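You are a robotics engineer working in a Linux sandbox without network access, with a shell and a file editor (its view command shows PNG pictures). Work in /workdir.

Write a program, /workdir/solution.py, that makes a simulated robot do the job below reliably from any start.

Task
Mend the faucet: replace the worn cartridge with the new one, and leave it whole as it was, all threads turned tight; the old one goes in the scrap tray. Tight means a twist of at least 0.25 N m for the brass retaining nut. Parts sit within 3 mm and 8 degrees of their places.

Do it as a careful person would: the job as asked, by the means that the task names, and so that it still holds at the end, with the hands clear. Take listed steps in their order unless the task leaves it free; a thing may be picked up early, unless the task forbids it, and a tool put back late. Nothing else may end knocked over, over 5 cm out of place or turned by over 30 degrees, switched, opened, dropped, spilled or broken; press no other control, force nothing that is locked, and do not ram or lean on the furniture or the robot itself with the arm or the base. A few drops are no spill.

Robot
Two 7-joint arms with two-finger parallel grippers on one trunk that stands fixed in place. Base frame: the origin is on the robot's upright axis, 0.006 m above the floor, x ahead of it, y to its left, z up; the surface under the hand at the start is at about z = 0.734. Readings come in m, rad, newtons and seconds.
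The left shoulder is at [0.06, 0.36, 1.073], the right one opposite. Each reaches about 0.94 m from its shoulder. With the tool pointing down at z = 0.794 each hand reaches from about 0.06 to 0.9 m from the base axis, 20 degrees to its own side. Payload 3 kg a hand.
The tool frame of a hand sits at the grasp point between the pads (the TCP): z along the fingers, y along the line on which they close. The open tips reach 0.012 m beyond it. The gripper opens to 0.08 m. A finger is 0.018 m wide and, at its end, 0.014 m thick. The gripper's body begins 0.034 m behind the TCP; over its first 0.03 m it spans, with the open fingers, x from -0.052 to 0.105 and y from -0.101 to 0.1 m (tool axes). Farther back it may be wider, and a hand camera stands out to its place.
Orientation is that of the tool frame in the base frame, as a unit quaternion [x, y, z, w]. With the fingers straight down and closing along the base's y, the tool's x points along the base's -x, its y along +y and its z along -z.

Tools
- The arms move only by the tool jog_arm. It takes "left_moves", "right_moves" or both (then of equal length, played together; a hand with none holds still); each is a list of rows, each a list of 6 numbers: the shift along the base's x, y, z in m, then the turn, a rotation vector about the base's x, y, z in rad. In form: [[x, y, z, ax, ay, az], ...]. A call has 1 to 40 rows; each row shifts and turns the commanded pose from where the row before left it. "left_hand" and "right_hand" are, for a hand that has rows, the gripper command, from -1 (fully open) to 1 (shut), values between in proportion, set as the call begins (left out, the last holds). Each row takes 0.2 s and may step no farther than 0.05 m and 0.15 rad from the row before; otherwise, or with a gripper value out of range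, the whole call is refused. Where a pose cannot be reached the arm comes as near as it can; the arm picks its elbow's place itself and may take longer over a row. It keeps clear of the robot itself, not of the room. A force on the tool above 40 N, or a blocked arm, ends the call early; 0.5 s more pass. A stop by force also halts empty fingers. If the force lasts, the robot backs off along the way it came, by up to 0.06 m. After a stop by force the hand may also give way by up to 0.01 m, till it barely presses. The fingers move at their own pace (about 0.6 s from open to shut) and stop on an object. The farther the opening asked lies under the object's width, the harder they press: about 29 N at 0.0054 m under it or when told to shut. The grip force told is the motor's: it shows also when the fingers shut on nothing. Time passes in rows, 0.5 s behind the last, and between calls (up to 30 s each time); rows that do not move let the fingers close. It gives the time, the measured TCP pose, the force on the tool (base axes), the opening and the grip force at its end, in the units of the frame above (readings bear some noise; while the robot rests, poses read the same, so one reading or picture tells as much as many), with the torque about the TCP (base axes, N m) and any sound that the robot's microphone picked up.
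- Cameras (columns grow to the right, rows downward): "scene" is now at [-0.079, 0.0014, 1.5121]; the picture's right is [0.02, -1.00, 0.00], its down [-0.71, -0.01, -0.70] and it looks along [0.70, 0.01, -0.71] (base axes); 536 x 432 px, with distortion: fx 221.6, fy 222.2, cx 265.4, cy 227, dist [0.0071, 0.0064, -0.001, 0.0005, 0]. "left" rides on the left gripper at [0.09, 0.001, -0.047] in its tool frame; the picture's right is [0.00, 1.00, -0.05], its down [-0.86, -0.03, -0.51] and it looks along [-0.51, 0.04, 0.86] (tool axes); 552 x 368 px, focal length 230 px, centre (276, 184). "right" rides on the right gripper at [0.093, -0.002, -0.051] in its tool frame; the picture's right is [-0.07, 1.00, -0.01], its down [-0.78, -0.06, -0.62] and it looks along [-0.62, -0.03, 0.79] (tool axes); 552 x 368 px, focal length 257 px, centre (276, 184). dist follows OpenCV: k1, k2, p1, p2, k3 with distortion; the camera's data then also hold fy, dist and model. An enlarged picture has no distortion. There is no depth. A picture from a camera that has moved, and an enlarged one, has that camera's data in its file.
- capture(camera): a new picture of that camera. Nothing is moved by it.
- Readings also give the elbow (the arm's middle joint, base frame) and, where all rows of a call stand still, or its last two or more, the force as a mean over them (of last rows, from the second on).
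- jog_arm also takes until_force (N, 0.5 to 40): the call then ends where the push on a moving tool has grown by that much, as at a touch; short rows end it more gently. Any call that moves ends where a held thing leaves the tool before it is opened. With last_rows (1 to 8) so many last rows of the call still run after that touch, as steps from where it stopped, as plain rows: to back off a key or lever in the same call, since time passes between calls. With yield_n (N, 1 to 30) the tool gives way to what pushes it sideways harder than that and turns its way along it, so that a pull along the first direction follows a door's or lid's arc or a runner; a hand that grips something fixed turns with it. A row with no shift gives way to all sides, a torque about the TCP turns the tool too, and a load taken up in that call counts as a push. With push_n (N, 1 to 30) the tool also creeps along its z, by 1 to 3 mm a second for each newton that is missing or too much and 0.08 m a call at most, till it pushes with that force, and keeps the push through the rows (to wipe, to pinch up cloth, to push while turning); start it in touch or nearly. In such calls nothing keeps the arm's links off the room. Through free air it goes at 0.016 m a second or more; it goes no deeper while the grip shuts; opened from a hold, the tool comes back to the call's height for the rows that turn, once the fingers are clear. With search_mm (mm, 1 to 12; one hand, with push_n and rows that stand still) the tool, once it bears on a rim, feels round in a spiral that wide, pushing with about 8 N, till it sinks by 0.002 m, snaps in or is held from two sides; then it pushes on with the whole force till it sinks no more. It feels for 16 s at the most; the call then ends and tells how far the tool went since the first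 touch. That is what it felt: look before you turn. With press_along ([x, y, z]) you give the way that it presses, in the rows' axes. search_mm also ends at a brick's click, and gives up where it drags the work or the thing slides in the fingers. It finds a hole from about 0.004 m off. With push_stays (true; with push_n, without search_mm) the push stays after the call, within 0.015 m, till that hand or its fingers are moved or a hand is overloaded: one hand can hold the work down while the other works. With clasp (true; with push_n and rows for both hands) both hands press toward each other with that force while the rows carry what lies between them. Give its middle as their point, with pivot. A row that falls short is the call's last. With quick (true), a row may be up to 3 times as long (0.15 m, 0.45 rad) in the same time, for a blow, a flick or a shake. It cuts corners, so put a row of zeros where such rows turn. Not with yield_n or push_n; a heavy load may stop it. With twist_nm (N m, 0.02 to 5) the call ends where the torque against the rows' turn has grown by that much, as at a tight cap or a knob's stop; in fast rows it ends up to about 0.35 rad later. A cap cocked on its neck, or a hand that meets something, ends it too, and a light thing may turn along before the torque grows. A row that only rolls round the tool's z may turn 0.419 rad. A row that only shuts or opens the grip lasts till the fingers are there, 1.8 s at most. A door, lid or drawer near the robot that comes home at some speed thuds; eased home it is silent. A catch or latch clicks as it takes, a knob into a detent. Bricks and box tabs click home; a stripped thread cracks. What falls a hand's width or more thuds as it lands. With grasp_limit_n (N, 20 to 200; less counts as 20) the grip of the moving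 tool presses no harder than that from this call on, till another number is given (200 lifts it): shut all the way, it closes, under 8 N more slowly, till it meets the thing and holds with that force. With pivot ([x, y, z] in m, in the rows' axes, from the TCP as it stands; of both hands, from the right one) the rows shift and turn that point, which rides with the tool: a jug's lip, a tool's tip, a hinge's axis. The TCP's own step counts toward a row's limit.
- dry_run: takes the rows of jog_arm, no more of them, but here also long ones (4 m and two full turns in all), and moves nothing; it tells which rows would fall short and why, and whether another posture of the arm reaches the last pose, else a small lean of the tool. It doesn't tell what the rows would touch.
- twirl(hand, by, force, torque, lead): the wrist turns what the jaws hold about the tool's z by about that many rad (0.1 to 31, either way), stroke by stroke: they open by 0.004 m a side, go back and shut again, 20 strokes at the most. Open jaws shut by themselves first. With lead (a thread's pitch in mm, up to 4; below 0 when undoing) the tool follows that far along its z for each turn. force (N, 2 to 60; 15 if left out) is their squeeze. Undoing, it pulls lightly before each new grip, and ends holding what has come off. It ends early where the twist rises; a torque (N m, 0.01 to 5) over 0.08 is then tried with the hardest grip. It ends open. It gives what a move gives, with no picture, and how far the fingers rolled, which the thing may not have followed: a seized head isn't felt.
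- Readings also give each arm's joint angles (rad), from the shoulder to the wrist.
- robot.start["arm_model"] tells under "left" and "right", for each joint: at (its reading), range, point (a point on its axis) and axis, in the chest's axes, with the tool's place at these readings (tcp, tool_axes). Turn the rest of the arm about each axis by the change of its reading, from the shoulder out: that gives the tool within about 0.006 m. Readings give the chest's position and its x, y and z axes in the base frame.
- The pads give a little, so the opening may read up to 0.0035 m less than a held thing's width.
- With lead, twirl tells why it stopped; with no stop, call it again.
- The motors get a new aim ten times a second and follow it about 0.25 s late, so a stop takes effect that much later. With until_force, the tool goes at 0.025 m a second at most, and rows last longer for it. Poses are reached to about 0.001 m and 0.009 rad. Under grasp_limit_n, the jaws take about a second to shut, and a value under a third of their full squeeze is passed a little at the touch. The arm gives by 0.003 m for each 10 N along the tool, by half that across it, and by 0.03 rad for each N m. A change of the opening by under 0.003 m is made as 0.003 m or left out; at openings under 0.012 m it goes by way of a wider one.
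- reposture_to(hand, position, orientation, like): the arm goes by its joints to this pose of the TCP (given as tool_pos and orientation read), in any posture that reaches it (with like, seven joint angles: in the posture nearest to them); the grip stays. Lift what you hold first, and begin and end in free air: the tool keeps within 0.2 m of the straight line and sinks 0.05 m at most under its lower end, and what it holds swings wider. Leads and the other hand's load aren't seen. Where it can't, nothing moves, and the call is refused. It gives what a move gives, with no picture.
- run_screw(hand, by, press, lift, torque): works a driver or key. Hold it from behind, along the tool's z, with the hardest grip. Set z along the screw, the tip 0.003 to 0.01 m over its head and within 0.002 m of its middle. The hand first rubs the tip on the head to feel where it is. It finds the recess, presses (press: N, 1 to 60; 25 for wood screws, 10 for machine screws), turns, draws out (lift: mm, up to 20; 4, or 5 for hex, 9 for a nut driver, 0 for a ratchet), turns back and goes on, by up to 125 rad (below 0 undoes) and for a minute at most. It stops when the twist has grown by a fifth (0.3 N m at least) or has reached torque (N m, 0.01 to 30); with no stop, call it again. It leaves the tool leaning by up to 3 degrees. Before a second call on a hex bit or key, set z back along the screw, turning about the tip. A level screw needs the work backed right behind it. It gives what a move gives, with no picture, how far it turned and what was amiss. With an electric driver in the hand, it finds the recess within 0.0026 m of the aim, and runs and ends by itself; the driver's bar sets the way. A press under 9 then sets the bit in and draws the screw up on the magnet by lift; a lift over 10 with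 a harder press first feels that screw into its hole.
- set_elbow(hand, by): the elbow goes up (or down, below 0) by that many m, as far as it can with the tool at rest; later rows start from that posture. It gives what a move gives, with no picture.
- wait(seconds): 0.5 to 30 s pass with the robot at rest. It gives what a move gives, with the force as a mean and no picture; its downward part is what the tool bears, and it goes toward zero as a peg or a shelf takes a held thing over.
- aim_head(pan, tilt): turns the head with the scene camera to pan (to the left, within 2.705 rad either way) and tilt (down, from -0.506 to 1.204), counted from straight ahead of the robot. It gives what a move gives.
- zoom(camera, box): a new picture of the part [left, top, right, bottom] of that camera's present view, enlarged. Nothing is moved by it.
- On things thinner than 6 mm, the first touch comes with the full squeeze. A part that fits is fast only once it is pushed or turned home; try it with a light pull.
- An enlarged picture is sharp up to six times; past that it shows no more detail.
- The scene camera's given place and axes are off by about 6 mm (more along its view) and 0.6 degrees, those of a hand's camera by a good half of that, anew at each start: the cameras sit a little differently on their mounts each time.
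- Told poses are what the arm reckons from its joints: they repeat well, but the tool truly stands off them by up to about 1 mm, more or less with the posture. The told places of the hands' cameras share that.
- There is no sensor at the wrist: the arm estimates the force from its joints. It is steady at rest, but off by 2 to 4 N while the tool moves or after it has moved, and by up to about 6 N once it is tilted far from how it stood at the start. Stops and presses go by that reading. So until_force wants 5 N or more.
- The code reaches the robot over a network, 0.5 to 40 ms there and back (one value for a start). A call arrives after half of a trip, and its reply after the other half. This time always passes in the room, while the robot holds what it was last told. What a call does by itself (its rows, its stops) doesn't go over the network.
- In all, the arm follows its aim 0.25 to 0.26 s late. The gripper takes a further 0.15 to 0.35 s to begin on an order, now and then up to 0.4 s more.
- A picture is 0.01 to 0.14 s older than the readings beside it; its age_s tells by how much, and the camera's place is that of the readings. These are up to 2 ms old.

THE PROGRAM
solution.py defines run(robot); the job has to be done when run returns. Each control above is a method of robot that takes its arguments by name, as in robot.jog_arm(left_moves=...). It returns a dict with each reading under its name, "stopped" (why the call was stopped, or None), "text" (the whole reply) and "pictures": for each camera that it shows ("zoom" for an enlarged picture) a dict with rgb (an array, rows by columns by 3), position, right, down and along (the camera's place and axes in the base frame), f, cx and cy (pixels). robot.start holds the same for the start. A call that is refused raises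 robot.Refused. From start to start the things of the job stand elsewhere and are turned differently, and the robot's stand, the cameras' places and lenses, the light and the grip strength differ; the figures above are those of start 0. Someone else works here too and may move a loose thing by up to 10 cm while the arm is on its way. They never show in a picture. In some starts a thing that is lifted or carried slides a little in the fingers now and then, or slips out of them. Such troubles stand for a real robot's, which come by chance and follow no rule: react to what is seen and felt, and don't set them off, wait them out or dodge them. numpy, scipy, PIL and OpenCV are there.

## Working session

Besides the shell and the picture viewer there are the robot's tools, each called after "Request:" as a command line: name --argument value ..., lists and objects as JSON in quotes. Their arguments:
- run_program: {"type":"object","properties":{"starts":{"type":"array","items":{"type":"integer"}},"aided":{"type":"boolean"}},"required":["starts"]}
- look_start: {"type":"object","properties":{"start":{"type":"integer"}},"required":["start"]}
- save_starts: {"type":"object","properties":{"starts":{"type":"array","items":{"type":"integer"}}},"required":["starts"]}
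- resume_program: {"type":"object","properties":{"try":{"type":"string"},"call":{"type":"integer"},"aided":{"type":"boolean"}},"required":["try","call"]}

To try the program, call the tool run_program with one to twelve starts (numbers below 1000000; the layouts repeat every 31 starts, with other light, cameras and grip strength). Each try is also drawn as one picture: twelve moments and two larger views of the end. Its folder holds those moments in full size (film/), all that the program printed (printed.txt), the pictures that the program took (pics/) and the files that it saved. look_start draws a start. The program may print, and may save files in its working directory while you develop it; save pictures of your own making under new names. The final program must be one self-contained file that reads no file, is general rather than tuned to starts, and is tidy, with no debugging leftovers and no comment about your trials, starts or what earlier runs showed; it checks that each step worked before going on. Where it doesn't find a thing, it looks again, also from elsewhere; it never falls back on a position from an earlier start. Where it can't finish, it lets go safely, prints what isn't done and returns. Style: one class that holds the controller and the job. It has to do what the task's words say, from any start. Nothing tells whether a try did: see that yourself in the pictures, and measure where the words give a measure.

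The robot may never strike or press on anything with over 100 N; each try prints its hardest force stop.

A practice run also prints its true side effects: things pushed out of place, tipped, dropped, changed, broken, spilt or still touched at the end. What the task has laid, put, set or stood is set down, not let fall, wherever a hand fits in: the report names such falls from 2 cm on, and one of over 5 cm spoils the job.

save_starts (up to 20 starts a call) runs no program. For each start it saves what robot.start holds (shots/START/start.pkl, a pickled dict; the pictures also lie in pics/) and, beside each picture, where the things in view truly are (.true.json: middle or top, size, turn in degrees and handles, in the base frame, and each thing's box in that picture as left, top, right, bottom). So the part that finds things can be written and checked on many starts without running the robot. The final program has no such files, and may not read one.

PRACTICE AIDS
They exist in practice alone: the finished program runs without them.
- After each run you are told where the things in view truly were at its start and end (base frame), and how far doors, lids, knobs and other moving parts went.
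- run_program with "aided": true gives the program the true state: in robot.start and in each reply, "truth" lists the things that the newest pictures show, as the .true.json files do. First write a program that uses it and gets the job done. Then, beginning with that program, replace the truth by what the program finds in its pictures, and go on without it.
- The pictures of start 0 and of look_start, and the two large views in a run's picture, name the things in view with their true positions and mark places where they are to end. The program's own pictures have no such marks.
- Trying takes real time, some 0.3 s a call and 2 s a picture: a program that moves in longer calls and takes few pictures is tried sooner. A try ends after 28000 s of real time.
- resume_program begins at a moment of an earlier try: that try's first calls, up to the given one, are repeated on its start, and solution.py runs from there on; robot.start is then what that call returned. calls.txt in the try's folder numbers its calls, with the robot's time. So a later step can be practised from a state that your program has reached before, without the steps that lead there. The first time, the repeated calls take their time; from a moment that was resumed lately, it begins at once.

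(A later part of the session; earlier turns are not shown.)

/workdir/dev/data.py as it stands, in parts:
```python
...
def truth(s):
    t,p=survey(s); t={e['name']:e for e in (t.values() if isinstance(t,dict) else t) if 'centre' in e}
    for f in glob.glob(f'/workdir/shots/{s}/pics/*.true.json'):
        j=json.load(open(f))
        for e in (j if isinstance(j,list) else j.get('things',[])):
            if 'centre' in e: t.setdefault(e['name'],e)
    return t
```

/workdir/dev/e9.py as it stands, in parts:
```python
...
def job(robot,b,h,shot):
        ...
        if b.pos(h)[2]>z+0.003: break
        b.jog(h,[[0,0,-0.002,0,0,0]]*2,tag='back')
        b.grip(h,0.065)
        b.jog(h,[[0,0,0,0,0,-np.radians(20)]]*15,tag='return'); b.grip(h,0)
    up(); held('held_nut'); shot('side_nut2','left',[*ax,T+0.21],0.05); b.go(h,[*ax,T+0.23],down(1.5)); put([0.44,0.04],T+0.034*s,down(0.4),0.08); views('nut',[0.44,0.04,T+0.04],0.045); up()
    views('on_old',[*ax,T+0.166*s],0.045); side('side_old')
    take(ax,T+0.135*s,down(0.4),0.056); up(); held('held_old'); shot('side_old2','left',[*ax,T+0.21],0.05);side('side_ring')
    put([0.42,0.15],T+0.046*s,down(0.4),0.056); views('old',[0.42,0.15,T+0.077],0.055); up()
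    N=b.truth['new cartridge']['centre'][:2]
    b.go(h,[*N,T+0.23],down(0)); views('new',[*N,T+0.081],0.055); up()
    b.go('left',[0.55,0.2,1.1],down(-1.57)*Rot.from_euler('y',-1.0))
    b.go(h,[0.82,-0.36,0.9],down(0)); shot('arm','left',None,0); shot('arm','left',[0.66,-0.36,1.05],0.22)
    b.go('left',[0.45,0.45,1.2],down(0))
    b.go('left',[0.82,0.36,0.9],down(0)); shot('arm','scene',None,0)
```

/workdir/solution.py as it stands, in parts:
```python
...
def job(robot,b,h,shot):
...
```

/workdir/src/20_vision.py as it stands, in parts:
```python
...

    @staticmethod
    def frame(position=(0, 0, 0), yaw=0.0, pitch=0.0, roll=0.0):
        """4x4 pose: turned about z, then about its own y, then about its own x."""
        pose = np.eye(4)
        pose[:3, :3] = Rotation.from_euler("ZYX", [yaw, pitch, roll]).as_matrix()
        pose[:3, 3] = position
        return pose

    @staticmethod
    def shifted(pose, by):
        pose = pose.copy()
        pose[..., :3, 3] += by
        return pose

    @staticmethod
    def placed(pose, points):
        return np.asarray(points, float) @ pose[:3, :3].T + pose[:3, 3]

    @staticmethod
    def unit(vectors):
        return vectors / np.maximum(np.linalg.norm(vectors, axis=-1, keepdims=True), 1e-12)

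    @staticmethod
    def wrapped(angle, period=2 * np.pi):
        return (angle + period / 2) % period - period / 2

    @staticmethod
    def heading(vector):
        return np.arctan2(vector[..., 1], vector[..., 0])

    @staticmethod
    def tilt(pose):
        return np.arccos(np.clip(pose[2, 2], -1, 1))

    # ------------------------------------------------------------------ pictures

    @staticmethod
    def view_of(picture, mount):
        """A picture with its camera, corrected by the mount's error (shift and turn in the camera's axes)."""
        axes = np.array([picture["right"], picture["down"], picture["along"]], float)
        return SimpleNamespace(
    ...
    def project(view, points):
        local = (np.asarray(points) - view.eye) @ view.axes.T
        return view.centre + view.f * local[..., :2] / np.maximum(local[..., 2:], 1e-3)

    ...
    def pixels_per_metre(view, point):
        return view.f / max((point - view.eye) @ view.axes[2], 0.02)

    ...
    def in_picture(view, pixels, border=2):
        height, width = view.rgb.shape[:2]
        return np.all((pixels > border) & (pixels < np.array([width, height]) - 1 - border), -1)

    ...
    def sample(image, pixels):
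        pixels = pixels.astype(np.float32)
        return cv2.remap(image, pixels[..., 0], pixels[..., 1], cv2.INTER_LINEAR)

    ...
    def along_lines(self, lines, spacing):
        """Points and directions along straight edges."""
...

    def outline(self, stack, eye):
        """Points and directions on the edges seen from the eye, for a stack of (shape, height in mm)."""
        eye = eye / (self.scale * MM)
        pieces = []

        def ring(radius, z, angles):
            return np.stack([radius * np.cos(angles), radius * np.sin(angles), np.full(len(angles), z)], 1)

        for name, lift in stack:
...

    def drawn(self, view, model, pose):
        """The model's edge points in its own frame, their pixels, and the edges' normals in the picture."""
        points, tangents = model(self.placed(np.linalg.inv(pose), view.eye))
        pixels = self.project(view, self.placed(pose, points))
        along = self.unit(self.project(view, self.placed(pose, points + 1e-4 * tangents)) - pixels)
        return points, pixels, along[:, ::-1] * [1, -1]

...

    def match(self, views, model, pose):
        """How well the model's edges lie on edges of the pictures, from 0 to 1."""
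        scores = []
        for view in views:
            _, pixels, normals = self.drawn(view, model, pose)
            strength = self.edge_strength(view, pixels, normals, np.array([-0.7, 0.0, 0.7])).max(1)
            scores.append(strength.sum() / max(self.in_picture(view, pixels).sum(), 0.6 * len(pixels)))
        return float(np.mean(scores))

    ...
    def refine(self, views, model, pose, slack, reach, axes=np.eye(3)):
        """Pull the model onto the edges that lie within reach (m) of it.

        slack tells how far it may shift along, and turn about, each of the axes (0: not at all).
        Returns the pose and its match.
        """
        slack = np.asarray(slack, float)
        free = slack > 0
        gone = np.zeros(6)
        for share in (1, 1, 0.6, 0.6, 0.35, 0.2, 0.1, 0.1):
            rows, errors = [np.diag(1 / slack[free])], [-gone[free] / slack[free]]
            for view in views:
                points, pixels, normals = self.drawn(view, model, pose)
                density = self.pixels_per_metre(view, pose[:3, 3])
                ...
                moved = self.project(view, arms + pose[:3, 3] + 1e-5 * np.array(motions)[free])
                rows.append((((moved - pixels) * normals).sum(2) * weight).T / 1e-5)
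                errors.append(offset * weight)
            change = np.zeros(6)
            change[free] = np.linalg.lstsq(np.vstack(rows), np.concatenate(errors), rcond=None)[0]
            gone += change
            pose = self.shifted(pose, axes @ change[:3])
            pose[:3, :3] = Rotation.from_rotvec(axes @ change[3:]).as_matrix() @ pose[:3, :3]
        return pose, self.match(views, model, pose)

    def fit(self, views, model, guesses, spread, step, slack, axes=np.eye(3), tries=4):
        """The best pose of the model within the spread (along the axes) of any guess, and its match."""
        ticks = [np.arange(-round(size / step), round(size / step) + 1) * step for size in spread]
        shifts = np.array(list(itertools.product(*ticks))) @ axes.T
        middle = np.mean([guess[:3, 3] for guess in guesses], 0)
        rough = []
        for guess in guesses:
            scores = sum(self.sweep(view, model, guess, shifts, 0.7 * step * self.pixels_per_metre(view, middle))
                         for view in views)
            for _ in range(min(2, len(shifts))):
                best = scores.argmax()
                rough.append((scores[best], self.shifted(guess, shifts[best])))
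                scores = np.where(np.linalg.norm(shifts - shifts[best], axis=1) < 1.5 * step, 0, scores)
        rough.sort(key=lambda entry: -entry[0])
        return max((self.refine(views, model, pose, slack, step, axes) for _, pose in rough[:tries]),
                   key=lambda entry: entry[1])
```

View /workdir/pics/m.png

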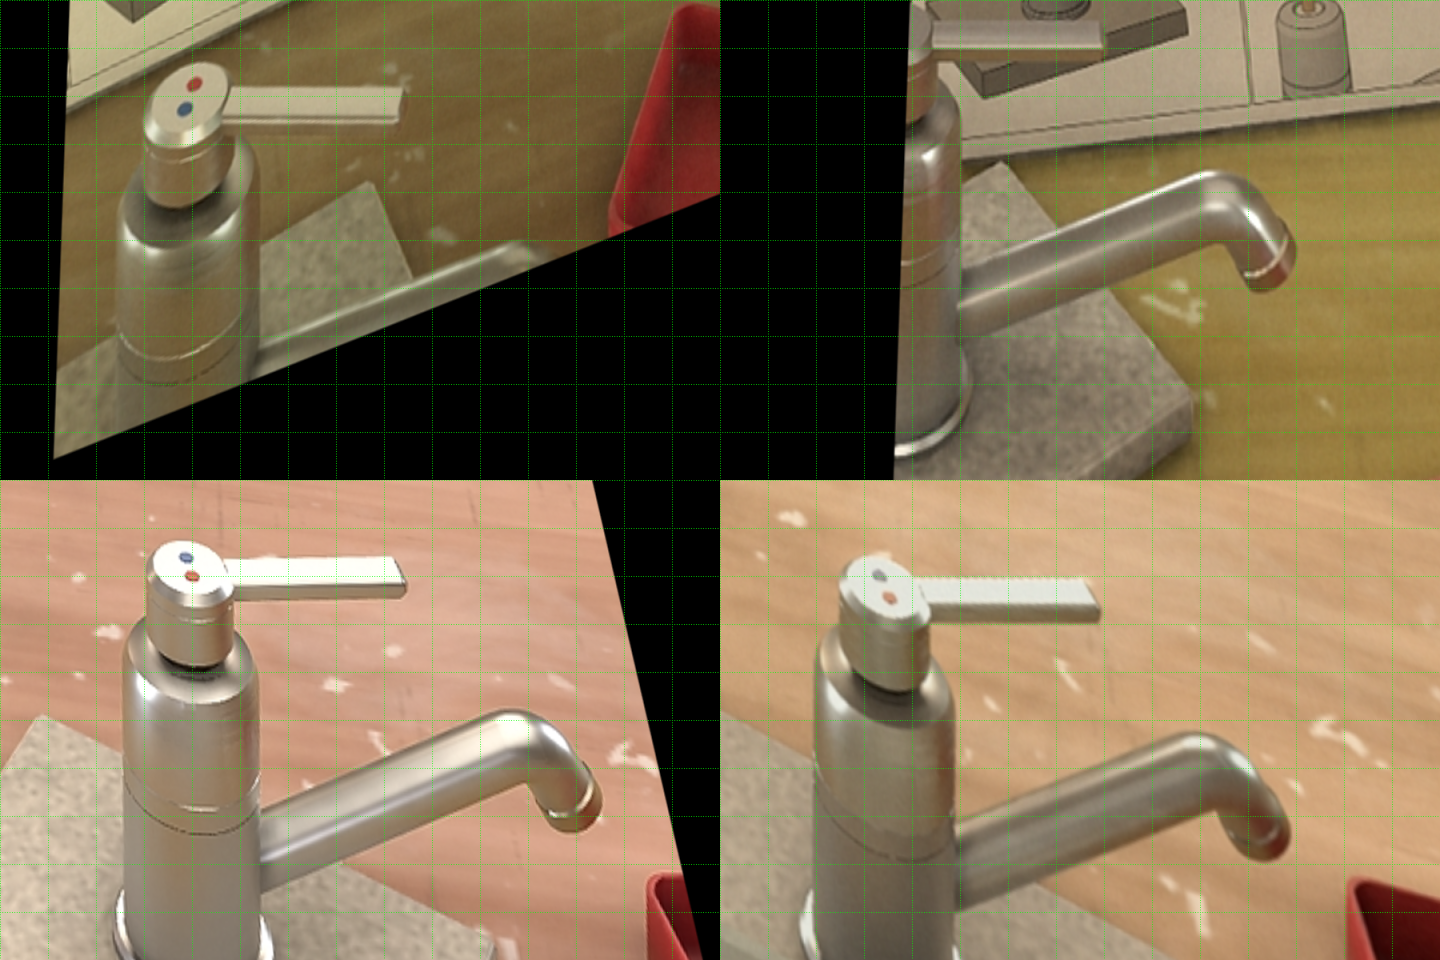

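```bash
cd /workdir && cat > src/00_head.py <<'E'
"""Replace the worn cartridge of a mixer faucet and put the faucet together again.

The hand cameras find every part by fitting its edges.  Lever, dome and nut are taken off and set
aside on bare table, the cartridges are exchanged, and the three go back on in reverse order.
"""

import itertools
import re
from types import SimpleNamespace

import cv2
import numpy as np
from scipy.optimize import least_squares
from scipy.spatial.transform import Rotation

MM = 1e-3
DEG = np.pi / 180
UP = np.array([0.0, 0.0, 1.0])
DOWN = np.diag([-1.0, 1.0, -1.0, 1.0])  # the tool pointing down, its camera on the side of -x
SIDES = {"left": 1, "right": -1}

# Shapes in mm; their common scale is measured.  A frame has its origin in the middle of the thing's
# foot and z along its axis; the lever's handle and the spout point along x.
#   rims: (radius, z) of circular edges        walls: (radius, from z, to z) of cylinders
#   lines: chains of straight edges            solid, bar: (z, radius) profile and box that hide edges
#   boxes: corners of what must be kept clear of        sight: (x, z, radius) of what a close view shows
#   seat: height of the foot on the faucet     width: where the jaws take it
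#   entry, resists: heights over the seat at which the close fit begins, and at which it takes force
SHAPES = {
    "cartridge": dict(
        rims=[(17.8, 0.5), (18.5, 5.2), (18.4, 9.2), (17.7, 42.0), (12.7, 42.0), (12.6, 51.3), (5.0, 52.2), (5.2, 76.2)],
        walls=[(18.3, 2, 41), (12.7, 42, 51), (5.1, 53, 76)],
        solid=[(0, 18.0), (41.4, 18.0), (41.5, 12.5), (51.6, 12.5), (51.7, 5.1), (77, 5.1)],
        boxes=[[(-18, -18, 0), (18, 18, 52)], [(-6, -6, 52), (6, 6, 77)]],
        sight=(0, 38, 45), seat=88.5, width=10.4, entry=24, resists=20.5),
    "nut": dict(
        corners=12,
        rims=[(25.0, 0.0), (24.9, 32.8), (13.0, 33.5)],
        walls=[(24.9, 1, 32)],
        solid=[(0, 24.1), (33.5, 24.1)],
        boxes=[[(-24, -24, 0), (24, 24, 34)]],
        sight=(0, 17, 35), seat=100.7, width=48.0, entry=13, resists=4.5),
    "dome": dict(
        rims=[(27.7, 0.0), (25.1, 39.7), (13.1, 42.8)],
        walls=[(27.7, 1, 33)],
        solid=[(0, 27.7), (34.7, 27.7), (39.7, 24.5), (41.6, 15.0)],
        boxes=[[(-27, -27, 0), (27, 27, 42)]],
        sight=(0, 21, 38), seat=99.0, width=54.6, entry=37, resists=2.0),
    "lever": dict(
        rims=[(17.8, 0.4), (17.8, 23.8), (14.6, 27.1)],
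        walls=[(17.8, 1, 23)],
        dots=(5.2, 3.0, 27.0),
        lines=[[(20, 7.7, 23.5), (84, 7.6, 24.4)], [(20, -7.7, 23.5), (84, -7.6, 24.4)],
               [(86.9, -6, 25.5), (86.9, 6, 25.5)]],
        solid=[(0, 17.7), (24, 17.7), (27, 14.2)], bar=[(10, -7, 17), (85, 7, 23.4)],
        boxes=[[(-18, -18, 0), (18, 18, 27)], [(18, -8, 16), (88, 8, 27)]],
        sight=(33, 18, 58), seat=147.4, width=35.0, entry=19, resists=3.0),
    "body": dict(
        rims=[(27.3, 99.1), (22.0, 99.4), (21.4, 112.3), (18.6, 110.7)],
        walls=[(27.5, 70, 98), (22.0, 100, 111)],
        solid=[(21, 27.5), (98, 27.5), (98.8, 21.8), (110, 21.8)],
        boxes=[[(-28, -28, 0), (28, 28, 112)]],
        sight=(0, 130, 52)),
    "faucet": dict(
        rims=[(33.0, 22.0)],
        walls=[(27.5, 30, 70)],
        lines=[[(127, 0, 20), (-43.3, 119.5, 20), (-127, 0, 20), (43.3, -119.5, 20), (127, 0, 20)],
               [(32, 11.5, 60), (130, 11.5, 99)], [(32, -11.5, 60), (130, -11.5, 99)]],
        boxes=[[(20, -13, 45), (75, 13, 92)], [(75, -14, 60), (176, 14, 117)]],
        slab=(-35 * DEG, [(-104, -73, 0), (104, 73, 21)]),
        sight=(20, 50, 160)),
    "leaflet": dict(
        unscaled=True,
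        lines=[[(-210, -96, 2), (210, -96, 2), (210, 59, 264), (-210, 59, 264), (-210, -96, 2)]],
        boxes=[[(-212, 19.5 * k - 98, 0), (212, 98 - 4.5 * k, 33.3 * (k + 1))] for k in range(8)]),
}

# The arms, in m and rad, and spheres (x, y, z, radius) that cover a gripper's body and its camera.
UPPER_ARM, FOREARM, FOREARM_CRANK, WRIST_OFFSET, TOOL_LENGTH = 0.3266, 0.3928, 0.2116, 0.088, 0.207
LONGEST_SPAN, WIDEST_TURN = 0.714, 2.7
STIFFNESS = 1850.0  # N/m against a push down
HAND_SPHERES = np.array([(0, y, -0.066, 0.032) for y in (-0.075, -0.04, 0, 0.04, 0.075)]
                        + [(-0.028, y, -0.06, 0.026) for y in (-0.05, 0, 0.05)]
                        + [(0.09, 0, -0.055, 0.022), (0.06, 0, -0.085, 0.028), (0, 0, -0.15, 0.075), (0, 0, -0.22, 0.07)])

# Views that tell how a hand camera sits: the wrist's turn, its sway, the thing's place in the tool's axes.
CALIBRATION_VIEWS = [(0.0, 0.0, (0, 0, 0.16)), (-2.0, 0.0, (0, 0, 0.12)), (-2.0, 0.0, (0, 0, 0.045)),
                     (-0.6, 0.3, (0.02, 0.05, 0.09)), (0.0, 0.0, (0.05, 0, 0.05)), (0.6, -0.3, (0.02, -0.05, 0.07)),
                     (2.0, 0.0, (0, 0, 0.045)), (2.0, 0.0, (0, 0, 0.13))]

TABLE_GUESS = 0.74
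CELL = 0.004
GRID = np.dstack(np.meshgrid(np.arange(0.2, 1.12, CELL), np.arange(-0.7, 0.7, CELL)))
GOOD_MATCH = 0.34
PITCH = 1.5 * MM
TIGHT = 0.5  # N m
FIRM = 29.0  # N
ATTEMPTS = 6

E
cat > src/10_class.py <<'E'

class FaucetRepair:
    """Controller and job.  A step that fails raises RuntimeError and is tried again."""

    def __init__(self, robot):
        self.robot = robot
        self.readings = dict(robot.start)
        self.sounds = []
        self.cameras = {}  # hand -> its camera in the tool's frame
        self.mounts = {hand: np.zeros(6) for hand in SIDES}
        self.calibrated = set()
        self.working = None  # the one hand that is over the table
        self.scale = 0.96
        self.table = TABLE_GUESS
        self.poses = {}  # thing -> 4x4 pose
        self.mounted = ["worn cartridge", "nut", "dome", "lever"]
        self.held = None
        self.tray = None  # a box is a pose and its half sizes
        self.clutter = []
        self.bare = None  # for each cell of the grid, how far the bare table reaches round it
E
python - <<'E'
s=open('/workdir/src/20_vision.py').read()
a=s.index("    def outline(self"); b=s.index("    def drawn(self")
s=s[:a]+'''    @staticmethod
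    def shape(name):
        return SHAPES[name.split()[-1]]

    def size(self, name, key):
        """A measure of the thing, in m."""
        return np.array(self.shape(name)[key]) * MM * (1.0 if "unscaled" in self.shape(name) else self.scale)

    def edges_of(self, shape, eye):
        """Points (mm) and directions on the shape's edges, with its cylinders' outlines as the eye sees them."""

        def ring(radius, z, angles):
            return np.stack([radius * np.cos(angles), radius * np.sin(angles), np.full(len(angles), z)], 1)

        corners = np.linspace(0, 2 * np.pi, shape.get("corners", 0) + 1)
        lines = [pair for chain in shape.get("lines", []) for pair in itertools.pairwise(chain)]
        circles = [(side * shape["dots"][0], *shape["dots"][1:]) for side in (1, -1) if "dots" in shape]
        for radius, z in shape.get("rims", []):
            if "corners" in shape:
                lines += itertools.pairwise(ring(radius, z, corners))
            else:
                circles.append((0, radius, z))
        for radius, low, high in shape.get("walls", []):
            angles = self.heading(eye) + np.array([1, -1]) * np.arccos(radius / max(np.hypot(*eye[:2]), radius))
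            if "corners" in shape:
                angles = np.round(angles / corners[1]) * corners[1]
            lines += zip(ring(radius, low, angles), ring(radius, high, angles))
        pieces = [self.along_lines(lines, 3.0)]
        for y, radius, z in circles:
            angles = np.linspace(0, 2 * np.pi, round(12 + 1.5 * radius), endpoint=False)
            pieces.append((ring(radius, z, angles) + [0, y, 0], ring(1, 0, angles + np.pi / 2)))
        return [np.vstack(part) for part in zip(*pieces)]

    def outline(self, shown, hiding, eye):
        """Points and directions on the edges that the eye sees; the things are given as (name, height in mm)."""
        metres = MM * (1.0 if "unscaled" in self.shape(shown[0][0]) else self.scale)
        eye = eye / metres
        edges = [self.edges_of(self.shape(name), eye) for name, _ in shown]
        points = np.vstack([edge[0] + lift * UP for edge, (_, lift) in zip(edges, shown)])
        rays = points[:, None] + self.unit(eye - points)[:, None] * np.geomspace(1.5, 90, 22)[:, None]
        hidden = np.zeros(rays.shape[:2], bool)
        for name, lift in hiding:
            shape, z = self.shape(name), rays[..., 2] - lift
            if "solid" in shape:
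                heights, radii = np.transpose(shape["solid"])
                width = np.minimum(np.interp(z - 0.4, heights, radii, 0, 0), np.interp(z + 0.4, heights, radii, 0, 0))
                hidden |= np.hypot(rays[..., 0], rays[..., 1]) < width - 0.25
            if "bar" in shape:
                low, high = np.array(shape["bar"]) + lift * UP
                hidden |= np.all((rays > low) & (rays < high), -1)
        seen = ~hidden.any(1)
        return points[seen] * metres, np.vstack([edge[1] for edge in edges])[seen]

    def model_of(self, name):
        """A function from the eye, in the thing's frame, to the edges seen.  Body and faucet come with their parts."""
        stack = [("body", 0)] + [(part, self.shape(part)["seat"]) for part in self.mounted]
        shown = hiding = {"body": stack, "faucet": stack + [("faucet", 0)]}.get(name, [(name, 0)])
        if name in self.mounted:
            hiding = [(part, lift - self.shape(name)["seat"]) for part, lift in stack]
        return lambda eye: self.outline(shown, hiding, eye)

'''+s[b:]
open('/workdir/src/20_vision.py','w').write(s)
E
cat > src/30_motion.py <<'E'

    # ------------------------------------------------------------------ the robot

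    def call(self, control, **arguments):
        """Use a control; note its readings and sounds, and whether a held part is still there."""
        try:
            reply = getattr(self.robot, control)(**arguments)
        except self.robot.Refused as refusal:
            raise RuntimeError(f"{control} was refused: {refusal}") from refusal
        self.readings.update(reply)
        self.sounds += re.findall(r"\b(snap|pop|crack)", " ".join(re.findall("heard:.*", reply["text"])))
        held = self.held
        if held and (self.opening(held.hand) < held.width - 0.003 or "left the tool" in (reply["stopped"] or "")):
            self.held = None
            self.poses[held.name] = self.fallen(held.name, self.tool(held.hand) @ np.linalg.inv(held.hold))
            raise RuntimeError(f"the {held.name} slipped out of the fingers")
        return reply

    def tool(self, hand):
        pose = self.frame(self.readings[f"{hand}_tool_pos"])
        pose[:3, :3] = Rotation.from_quat(self.readings[f"{hand}_orientation"]).as_matrix()
        return pose

    def force(self, hand):
        return np.array(self.readings[f"{hand}_wrist_force"])

    def twist(self, hand):
        return self.readings[f"{hand}_torque"][2]

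    def opening(self, hand):
        return self.readings[f"{hand}_grip_width"]

    def jog(self, hand, rows, **options):
        """Play rows of shifts and turns; returns why they were stopped, if they were."""
        return self.call("jog_arm", **{f"{hand}_moves": np.asarray(rows, float).tolist()}, **options)["stopped"]

    def nudge(self, hand, shift, turn=0.0, rows=1, **options):
        """Shift the tool and turn it about the vertical."""
        return self.jog(hand, [np.r_[shift, 0, 0, turn] / rows] * rows, **options)

    def set_jaws(self, hand, opening):
        self.jog(hand, np.zeros((2, 6)), **{f"{hand}_hand": float(np.clip(1 - opening / 0.04, -1, 1))})
        for _ in range(3):
            if abs(self.opening(hand) - opening) < 0.003 or (opening == 0 and self.readings[f"{hand}_finger_force"] > 12):
                return
            self.call("wait", seconds=0.5)

    def capture(self, hand):
        picture = self.call("capture", camera=hand)["pictures"][hand]
        self.cameras[hand] = (picture, self.tool(hand))
        return self.view_of(picture, self.mounts[hand])

    def zoom(self, hand, point, radius):
        """An enlarged view of what lies within the radius of the point."""
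        picture, tool_then = self.cameras[hand]
        view = self.view_of(picture, self.mounts[hand])
        point = self.placed(tool_then @ np.linalg.inv(self.tool(hand)), point)
        whole = np.array(view.rgb.shape[1::-1])
        half = whole * np.clip(1.1 * radius * self.pixels_per_metre(view, point) / whole[1], 1 / 12, 1 / 2)
        centre = np.clip(self.project(view, point), half, whole - half)
        box = [round(edge) for edge in (*(centre - half), *(centre + half))]
        return self.view_of(self.call("zoom", camera=hand, box=box)["pictures"]["zoom"], self.mounts[hand])

    # ------------------------------------------------------------------ reach and room

    @staticmethod
    def shoulder(hand):
        return np.array([0.06, 0.36 * SIDES[hand], 1.073])

    def posture(self, hand, tools, swivel=0.0):
        """The arm for each pose of the tool, with the elbow swivelled that far from its highest place."""
        axis = tools[:, :3, 2]
        flange = tools[:, :3, 3] - TOOL_LENGTH * axis
        forearm = self.unit(flange - self.shoulder(hand))
        for _ in range(3):
            hinge = self.unit(np.cross(forearm, axis))
            wrist = flange - WRIST_OFFSET * np.cross(axis, hinge)
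            span = np.linalg.norm(wrist - self.shoulder(hand), axis=1, keepdims=True)
            line = (wrist - self.shoulder(hand)) / span
            across = self.unit(np.cross(UP, line))
            raised = np.cross(line, across) * np.cos(swivel) + across * np.sin(swivel)
            dip = np.arccos(np.clip((span ** 2 + FOREARM ** 2 - UPPER_ARM ** 2) / (2 * span * FOREARM), -1, 1))
            forearm = line * np.cos(dip + FOREARM_CRANK) - raised * np.sin(dip + FOREARM_CRANK)
        turn = np.arctan2(-(tools[:, :3, 0] * hinge).sum(1), (tools[:, :3, 1] * hinge).sum(1))
        return SimpleNamespace(
            wrist=wrist, elbow=wrist - FOREARM * (line * np.cos(dip) - raised * np.sin(dip)), forearm=forearm,
            inward=-SIDES[hand] * hinge, span=span[:, 0], turn=self.wrapped(turn + SIDES[hand] * np.pi / 4),
            bend=(forearm * axis).sum(1), roll=(hinge * across).sum(1))

    def boxes_of(self, name):
        """The boxes that a thing fills, each as a pose and its half sizes."""
        corners = [(self.poses[name], box) for box in self.size(name, "boxes")]
        if "slab" in self.shape(name):
            yaw, box = self.shape(name)["slab"]
            corners.append((self.poses[name] @ self.frame(yaw=yaw), np.array(box) * MM * self.scale))
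        return [(pose @ self.frame((low + high) / 2), (high - low) / 2) for pose, (low, high) in corners]

    def obstacles(self, ignored=()):
        ignored = [*ignored, self.held and self.held.name]
        boxes = [box for name in self.poses if name not in ignored for box in self.boxes_of(name)]
        return boxes + self.clutter + ([self.tray] if self.tray and "tray" not in ignored else [])

    @staticmethod
    def distance(points, boxes, flat=False):
        """From each point to the nearest of the boxes; if flat, as seen from above."""
        nearest = np.full(points.shape[:-1], 1.0)
        for pose, half in boxes:
            beyond = np.abs((points - pose[:3, 3]) * [1, 1, not flat] @ pose[:3, :3]) - half
            nearest = np.minimum(nearest, np.sqrt(np.square(np.maximum(beyond, 0)).sum(-1)))
        return nearest

    def room(self, hand, tools, opening, ignored=(), swivel=25 * DEG):
        """For each pose of the tool, the least gap between arm, hand or held part and the things round them."""
        spheres = [HAND_SPHERES] + [[(0, side * (opening / 2 + 0.007), 0.002, 0.011),
                                     (0, side * (opening / 2 + 0.016), -0.02, 0.015)] for side in (1, -1)]
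        if self.held:
            corners = [corner for low, high in self.size(self.held.name, "boxes")
                       for corner in itertools.product(*zip(low, (low + high) / 2, high))]
            spheres.append(np.c_[self.placed(np.linalg.inv(self.held.hold), corners), np.zeros(len(corners))])
        spheres = np.vstack(spheres)
        centres = [(tools[:, :3, :3] @ spheres[:, :3].T).transpose(0, 2, 1) + tools[:, None, :3, 3]]
        radii = list(spheres[:, 3])
        for arm in (self.posture(hand, tools, side * swivel) for side in (1, -1)):
            for back, aside, radius in ((0, 0, 0.06), (0, 0.07, 0.06), (0.07, 0.085, 0.045), (0.14, 0.07, 0.05),
                                        (0.21, 0.03, 0.065), (0.29, 0, 0.07)):
                centres.append((arm.wrist - back * arm.forearm + aside * arm.inward)[:, None])
                radii.append(radius)
            centres.append(arm.elbow[:, None])
            radii.append(0.08)
        centres = np.concatenate(centres, 1)
        over_table = 0.03 + 5 * (centres[..., 2] - 1.15 * np.array(radii) - self.table)
        return np.minimum(self.distance(centres, self.obstacles(ignored)) - radii, over_table).min(1)

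    def effort(self, hand, tools, opening, ignored=()):
        """How awkward each pose of the tool is; infinite if it is out of reach or too near to something."""
        arm = self.posture(hand, tools)
        able = ((arm.span < LONGEST_SPAN) & (arm.span > 0.25) & (np.abs(arm.turn) < WIDEST_TURN)
                & (arm.bend < 0.96) & (arm.bend > -0.75) & (arm.roll > -0.3))
        room = np.zeros(len(tools))
        if able.any():
            room[able] = self.room(hand, tools[able], opening, ignored)
        effort = (np.maximum(0.035 - room, 0) / 0.015) ** 2 + (np.maximum(arm.span - 0.685, 0) / 0.02) ** 2
        return np.where(room > 0.008, effort + 0.2 * (arm.turn / 2) ** 4, np.inf)

    # ------------------------------------------------------------------ moving

    def between(self, hand, start, goal, step):
        """Poses along the straight way to the goal; the tool turns the way round that the wrist allows."""
        swings, yaws = [], []
        for pose in (start, goal):
            swings.append(self.unit(np.cross(-UP, pose[:3, 2])) * self.tilt(pose @ DOWN))
            yaws.append(self.heading(Rotation.from_rotvec(-swings[-1]).apply(-pose[:3, 0])))
        ends = np.array([start, goal])
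        expected = np.diff(self.posture(hand, ends).turn + self.heading(ends[:, :3, 3] - self.shoulder(hand)))[0]
        turn = expected + self.wrapped(yaws[1] - yaws[0] - expected)
        shift, swing = goal[:3, 3] - start[:3, 3], swings[1] - swings[0]
        count = int(max(np.linalg.norm(shift) / step, (abs(turn) + np.linalg.norm(swing)) / 0.145)) + 1
        shares = np.linspace(0, 1, count + 1)[:, None]
        poses = np.tile(np.eye(4), (count + 1, 1, 1))
        poses[:, :3, :3] = (Rotation.from_rotvec(swings[0] + shares * swing)
                            * Rotation.from_rotvec((yaws[0] + shares * turn) * UP)).as_matrix()
        poses[:, :3, 3] = start[:3, 3] + shares * shift
        return poses @ DOWN

    def glide(self, hand, goal, step=0.03, **options):
        """Go straight to the goal."""
        poses = self.between(hand, self.tool(hand), goal, step)
        turns = Rotation.from_matrix(poses[1:, :3, :3] @ poses[:-1, :3, :3].transpose(0, 2, 1)).as_rotvec()
        rows = np.c_[np.diff(poses[:, :3, 3], axis=0), turns]
        for first in range(0, len(rows), 40):
            stopped = self.jog(hand, rows[first:first + 40], **options)
            if stopped:
                raise RuntimeError(f"the {hand} hand was stopped: {stopped}")
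        if not self.near(self.tool(hand), goal, 0.008, 4 * DEG):
            raise RuntimeError(f"the {hand} hand fell short of its goal")

    @staticmethod
    def near(one, other, distance, angle):
        turn = Rotation.from_matrix(one[:3, :3] @ other[:3, :3].T).magnitude()
        return np.linalg.norm(one[:3, 3] - other[:3, 3]) < distance and turn < angle

    def settle(self, hand, goal):
        """Take out what a move has left of the way to the goal."""
        for gain in (0.9, 0.6, 0.6, 0.5, 0.5):
            tool = self.tool(hand)
            error = np.r_[goal[:3, 3] - tool[:3, 3], Rotation.from_matrix(goal[:3, :3] @ tool[:3, :3].T).as_rotvec()]
            if np.hypot(*error[:2]) < 0.35 * MM and abs(error[2]) < MM and np.linalg.norm(error[3:]) < 0.6 * DEG:
                return
            self.jog(hand, [gain * error])

    def lower(self, hand, goal):
        """Go down to the goal gently, and stop if something is in the way."""
        self.glide(hand, self.shifted(goal, 1.5 * MM * UP), 0.005, until_force=11)
        self.settle(hand, goal)

    def rise(self, hand, by):
        self.glide(hand, self.within_reach(hand, self.shifted(self.tool(hand), by * UP), LONGEST_SPAN), 0.012)

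    def within_reach(self, hand, tool, span):
        """The pose, drawn toward the shoulder if the arm would span more than that."""
        excess = max(self.posture(hand, tool[None]).span[0] - span, 0)
        return self.shifted(tool, 1.15 * excess * self.unit((self.shoulder(hand) - tool[:3, 3]) * [1, 1, 0]))

    def routes(self, hand, start, goal):
        """Ways to the goal, each as its corners: the straight one, then ever higher ones."""
        yield [goal]
        lowest = max(start[2, 3], goal[2, 3])
        across = (goal[:3, 3] - start[:3, 3]) * [1, 1, 0]
        for height in np.arange(lowest, max(lowest + 0.1, self.table + 0.45), 0.04):
            for early, late in ((0.4, 0.4), (0, 0.4), (0.4, 0), (0, 0)):
                corners = [self.shifted(start, early * across + (height - start[2, 3]) * UP),
                           self.shifted(goal, -late * across + (height - goal[2, 3]) * UP)]
                yield [self.within_reach(hand, corner, LONGEST_SPAN - 0.004)
                       for corner, end in zip(corners, (start, goal)) if corner[2, 3] > end[2, 3] + 0.002] + [goal]

    def travel(self, hand, goal):
        """Take the lowest way to the goal that keeps clear of everything; the other hand makes room first."""
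        if self.working not in (None, hand):
            self.park(self.working)
        self.working = hand
        start = self.tool(hand)
        needed = min(0.025, *self.room(hand, np.array([start, goal]), self.opening(hand), swivel=35 * DEG)) - 0.004
        for corners in self.routes(hand, start, goal):
            poses = np.vstack([self.between(hand, *leg, 0.012) for leg in itertools.pairwise([start] + corners)])
            if self.room(hand, poses, self.opening(hand), swivel=35 * DEG).min() >= needed:
                for corner in corners:
                    self.glide(hand, corner, 0.025 if self.held else 0.04)
                    self.raise_elbow(hand)
                return
        raise RuntimeError(f"there is no free way for the {hand} hand")

    def raise_elbow(self, hand):
        """Bring the elbow back up if it has swung aside."""
        arm, elbow = self.posture(hand, self.tool(hand)[None]), np.array(self.readings[f"{hand}_elbow"])
        line = self.unit(arm.wrist[0] - self.shoulder(hand))
        now, best = (self.unit(np.cross(line, point - self.shoulder(hand))) for point in (elbow, arm.elbow[0]))
        if now @ best < np.cos(22 * DEG) and arm.elbow[0, 2] - elbow[2] > 0.008:
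            self.call("set_elbow", hand=hand, by=float(arm.elbow[0, 2] - elbow[2]))

    def park(self, hand):
        self.travel(hand, self.frame((0.45, 0.52 * SIDES[hand], self.table + 0.42)) @ DOWN)
        self.working = None

    def easiest(self, hand, tools, costs, opening=None, ignored=()):
        """The pose of the tool with the least effort and cost."""
        tools = np.array(tools)
        costs = costs + self.effort(hand, tools, self.opening(hand) if opening is None else opening, ignored)
        if not np.isfinite(costs.min()):
            raise RuntimeError(f"the {hand} hand has no room or no reach there")
        return tools[costs.argmin()]

    def viewpoint(self, hand, point, offset, turn, sway=0.0):
        """A pose that has the point at the offset in the tool's axes, leaning or standing back only if it must."""
        outward = self.heading(point - self.shoulder(hand))
        choices = np.array(list(itertools.product(np.arange(0, 61, 10) * DEG, (0, 0.03, 0.06, 0.1, 0.16, 0.24))))
        tools = [self.frame(point, outward, -lean, sway) @ self.frame(yaw=turn - SIDES[hand] * np.pi / 4) @ DOWN
                 @ self.frame(-np.array(offset) - back * UP) for lean, back in choices]
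        return self.easiest(hand, tools, choices @ [3, 15])
E
cat > src/40_find.py <<'E'

    # ------------------------------------------------------------------ the table from above

    def from_above(self, view, height):
        """The view's colours on the grid at that height over the table, and which cells it shows."""
        points = np.dstack([GRID, np.full(GRID.shape[:2], self.table + height)])
        pixels = np.clip(self.project(view, points), -10, 5000)
        return self.sample(self.colours(view), pixels), self.in_picture(view, pixels)

    def marked(self, views, height, test):
        """The cells at that height whose colour passes the test, against the table's, in all views that show them."""
        passed, shown = np.ones(GRID.shape[:2], bool), np.zeros(GRID.shape[:2], int)
        middle = (np.abs(GRID - [0.64, 0]) < [0.28, 0.5]).all(2)
        for view in views:
            colours, seen = self.from_above(view, height)
            table = np.median(colours[seen & middle], 0) if (seen & middle).any() else np.zeros(3)
            passed &= test(cv2.medianBlur(colours, 3), table) | ~seen
            shown += seen
        return passed & (shown >= min(2, len(views))), shown

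    def patches(self, mask, height):
        """A box on the table round each patch of the grid."""
        boxes = []
        for contour in cv2.findContours(mask.astype(np.uint8), cv2.RETR_LIST, cv2.CHAIN_APPROX_SIMPLE)[0]:
            if cv2.contourArea(contour, oriented=True) < 0:
                centre, sides, angle = cv2.minAreaRect(contour)
                pose = self.frame((*(GRID[0, 0] + CELL * np.array(centre)), self.table + height / 2), angle * DEG)
                boxes.append((pose, np.array([*(CELL * (np.array(sides) + 1)), height]) / 2))
        return boxes

    def find_tray(self, views):
        """The scrap tray is the red thing of a tray's size."""
        red, _ = self.marked(views, 0.034, lambda colours, table: colours[..., 1] > (min(table[1], 0.6) + 1.05) / 2)
        red = cv2.morphologyEx(red.astype(np.uint8), cv2.MORPH_CLOSE, np.ones((5, 5), np.uint8))
        trays = [box for box in self.patches(red, 0.038)
                 if 0.058 < box[1][:2].max() < 0.088 and 0.044 < box[1][:2].min() < 0.07]
        if trays:
            self.tray = min(trays, key=lambda box: np.linalg.norm(box[0][:2, 3] - self.poses["faucet"][:2, 3]))
        return bool(trays)

    def find_new_cartridge(self, views):
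        """The new cartridge is the blue thing of its size; returns its pose or None."""
        blue, _ = self.marked(views, 0.03, lambda colours, table: cv2.dilate(colours[..., 2], None, iterations=2)
                              > max(table[2] + 0.55, 0.1))
        feet = [np.array([*pose[:2, 3], self.table + 0.004]) for pose, half in self.patches(blue, 0.06)
                if 0.012 < half[:2].max() < 0.06]
        if feet:
            return self.frame(min(feet, key=lambda foot: np.linalg.norm(foot - self.poses["faucet"][:3, 3])))
        return None

    def map_table(self, views):
        """Where the table is bare, and which other things lie on it."""

        def foreign(colours, table):
            return np.linalg.norm((colours - table) / [0.5, 0.1, 0.14], axis=2) > 1

        covered, shown = self.marked(views, 0.0, foreign)
        covered = cv2.morphologyEx(covered.astype(np.uint8), cv2.MORPH_OPEN, np.ones((4, 4), np.uint8))
        self.bare = CELL * cv2.distanceTransform(((covered == 0) & (shown >= 2)).astype(np.uint8), cv2.DIST_L2, 5)
        self.clutter = []
        known = self.obstacles()
        self.clutter = [(pose, half) for pose, half in self.patches(covered, 0.075)
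                        if 0.015 < half[:2].max() < 0.055 and self.distance(pose[:3, 3], known, flat=True) > 0.05]

    def find_standing(self, views, name, centre, spread):
        """The pose of a large thing that stands, turned any way, within the spread of the centre; or None."""
        model, slack = self.model_of(name), (0.02, 0.02, 0.015, 0, 0, 0.2)
        guesses = [self.frame((*centre, self.table), yaw) for yaw in np.arange(0, 360, 6) * DEG]
        rough, _ = self.fit(views, model, guesses, (*spread, 0), 0.012, slack, tries=8, tolerance=2.5)
        guesses = [rough @ self.frame(yaw=yaw) for yaw in np.array([-4, 0, 4, 180]) * DEG]
        pose, match = self.fit(views, model, guesses, (0.012, 0.012, 0.018), 0.006, slack, tolerance=2.5)
        return pose if match > GOOD_MATCH else None

    def set_faucet(self, pose):
        """Note the faucet's pose; the parts on it go along."""
        self.poses["faucet"] = self.poses["body"] = pose
        for name in self.mounted:
            self.poses[name] = self.seat(name)

    def seat(self, name):
        return self.poses["faucet"] @ self.frame(self.size(name, "seat") * UP)

    def survey(self):
        """Look over the whole table from above, from more places if something is missed."""
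        views = []
        for places in ([(0.62, 0.33), (0.5, 0.08)], [(0.42, 0.3), (0.66, 0.12)], [(0.55, 0.45), (0.56, 0.2)]):
            for hand in sorted(SIDES, key=lambda hand: hand != self.working):
                for x, y in places:
                    self.travel(hand, self.frame((x, y * SIDES[hand], TABLE_GUESS + 0.45), 0, 18 * DEG) @ DOWN)
                    views.append(self.capture(hand))
            faucet = self.find_standing(views, "faucet", (0.67, 0), (0.24, 0.34))
            if faucet is None:
                continue
            if self.calibrated:
                faucet[2, 3] = self.table
            self.table = faucet[2, 3]
            self.set_faucet(faucet)
            found = {"leaflet": self.find_standing(views, "leaflet", faucet[:2, 3], (0.4, 0.24))}
            if "new cartridge" not in self.poses:
                found["new cartridge"] = self.find_new_cartridge(views)
            self.poses.update({name: pose for name, pose in found.items() if pose is not None})
            if self.find_tray(views) and all(pose is not None for pose in found.values()):
                self.map_table(views)
                return views
        raise RuntimeError("faucet, leaflet, scrap tray and new cartridge were not all found")
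E
python - <<'E'
s=open('/workdir/src/20_vision.py').read()
s=s.replace('''    def match(self, views, model, pose):
        """How well the model's edges lie on edges of the pictures, from 0 to 1."""''','''    def match(self, views, model, pose, tolerance=0.7):
        """How well the model's edges lie on edges of the pictures, within the tolerance in pixels; from 0 to 1."""''')
s=s.replace("np.array([-0.7, 0.0, 0.7])","np.linspace(-tolerance, tolerance, 7)")
s=s.replace("""        Returns the pose and its match.
""","").replace("        return pose, self.match(views, model, pose)\n","        return pose\n")
s=s.replace("axes=np.eye(3), tries=4):","axes=np.eye(3), tries=4, tolerance=0.7):")
s=s.replace('''        return max((self.refine(views, model, pose, slack, step, axes) for _, pose in rough[:tries]),
                   key=lambda entry: entry[1])''','''        poses = [self.refine(views, model, pose, slack, step, axes) for _, pose in rough[:tries]]
        return max(((pose, self.match(views, model, pose, tolerance)) for pose in poses), key=lambda entry: entry[1])''')
open('/workdir/src/20_vision.py','w').write(s.rstrip('\n')+'\n')
E
cat > dev/s1.py <<'E'

import pickle
def run(robot):
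    c=FaucetRepair(robot); pics=[]; truth={}
    oc=c.call
    def call(control,**k):
        r=oc(control,**k)
        for t in r.get('truth') or []:
            if 'centre' in t: truth[t['name']]=t
        print(control,r['time_s'],r['stopped'],k if control!='jog_arm' else '',r['left_elbow'],r['right_elbow'],[l for l in r['text'].split('\n') if not l.startswith(('left','right','chest','head','time_s'))] if control=='set_elbow' else '')
        return r
    c.call=call
    for h in SIDES:
        print(h,c.tool(h)[:3,3]); c.park(h)
    for places in ([(0.62, 0.33), (0.5, 0.08)], [(0.42, 0.3), (0.66, 0.12)]):
        for h in sorted(SIDES, key=lambda hand: hand != c.working):
            for x,y in places:
                c.travel(h, c.frame((x, y * SIDES[h], TABLE_GUESS + 0.45), 0, 18 * DEG) @ DOWN); pics.append(c.capture(h).picture)
                a=c.posture(h,c.tool(h)[None]); print(a.span,a.turn,a.elbow,c.readings[h+'_joint angles'])
    pickle.dump((truth,pics),open('survey.pkl','wb'))
    print('\n'*3000)
E
cat src/[0-9]*.py dev/s1.py > solution.py; python -c "
import solution as S, numpy as np
c=object.__new__(S.FaucetRepair)
for x,y in [(0.62, 0.33), (0.5, 0.08),(0.42, 0.3), (0.66, 0.12),(0.55, 0.45)]:
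    a=c.posture('left',(c.frame((x,y,1.19),0,18*S.DEG)@S.DOWN)[None]); print(a.span,a.turn,a.bend,a.roll)
"
```

```text
[0.63950381] [0.83445261] [-0.23219438] [0.99988484]
[0.5965612] [1.29279008] [-0.13182277] [0.98852027]
[0.48451672] [0.92776383] [-0.14426547] [0.99903411]
[0.70831768] [1.15888638] [-0.40994909] [0.9934984]
[0.58652968] [0.6236083] [-0.16282219] [0.99874522]
```

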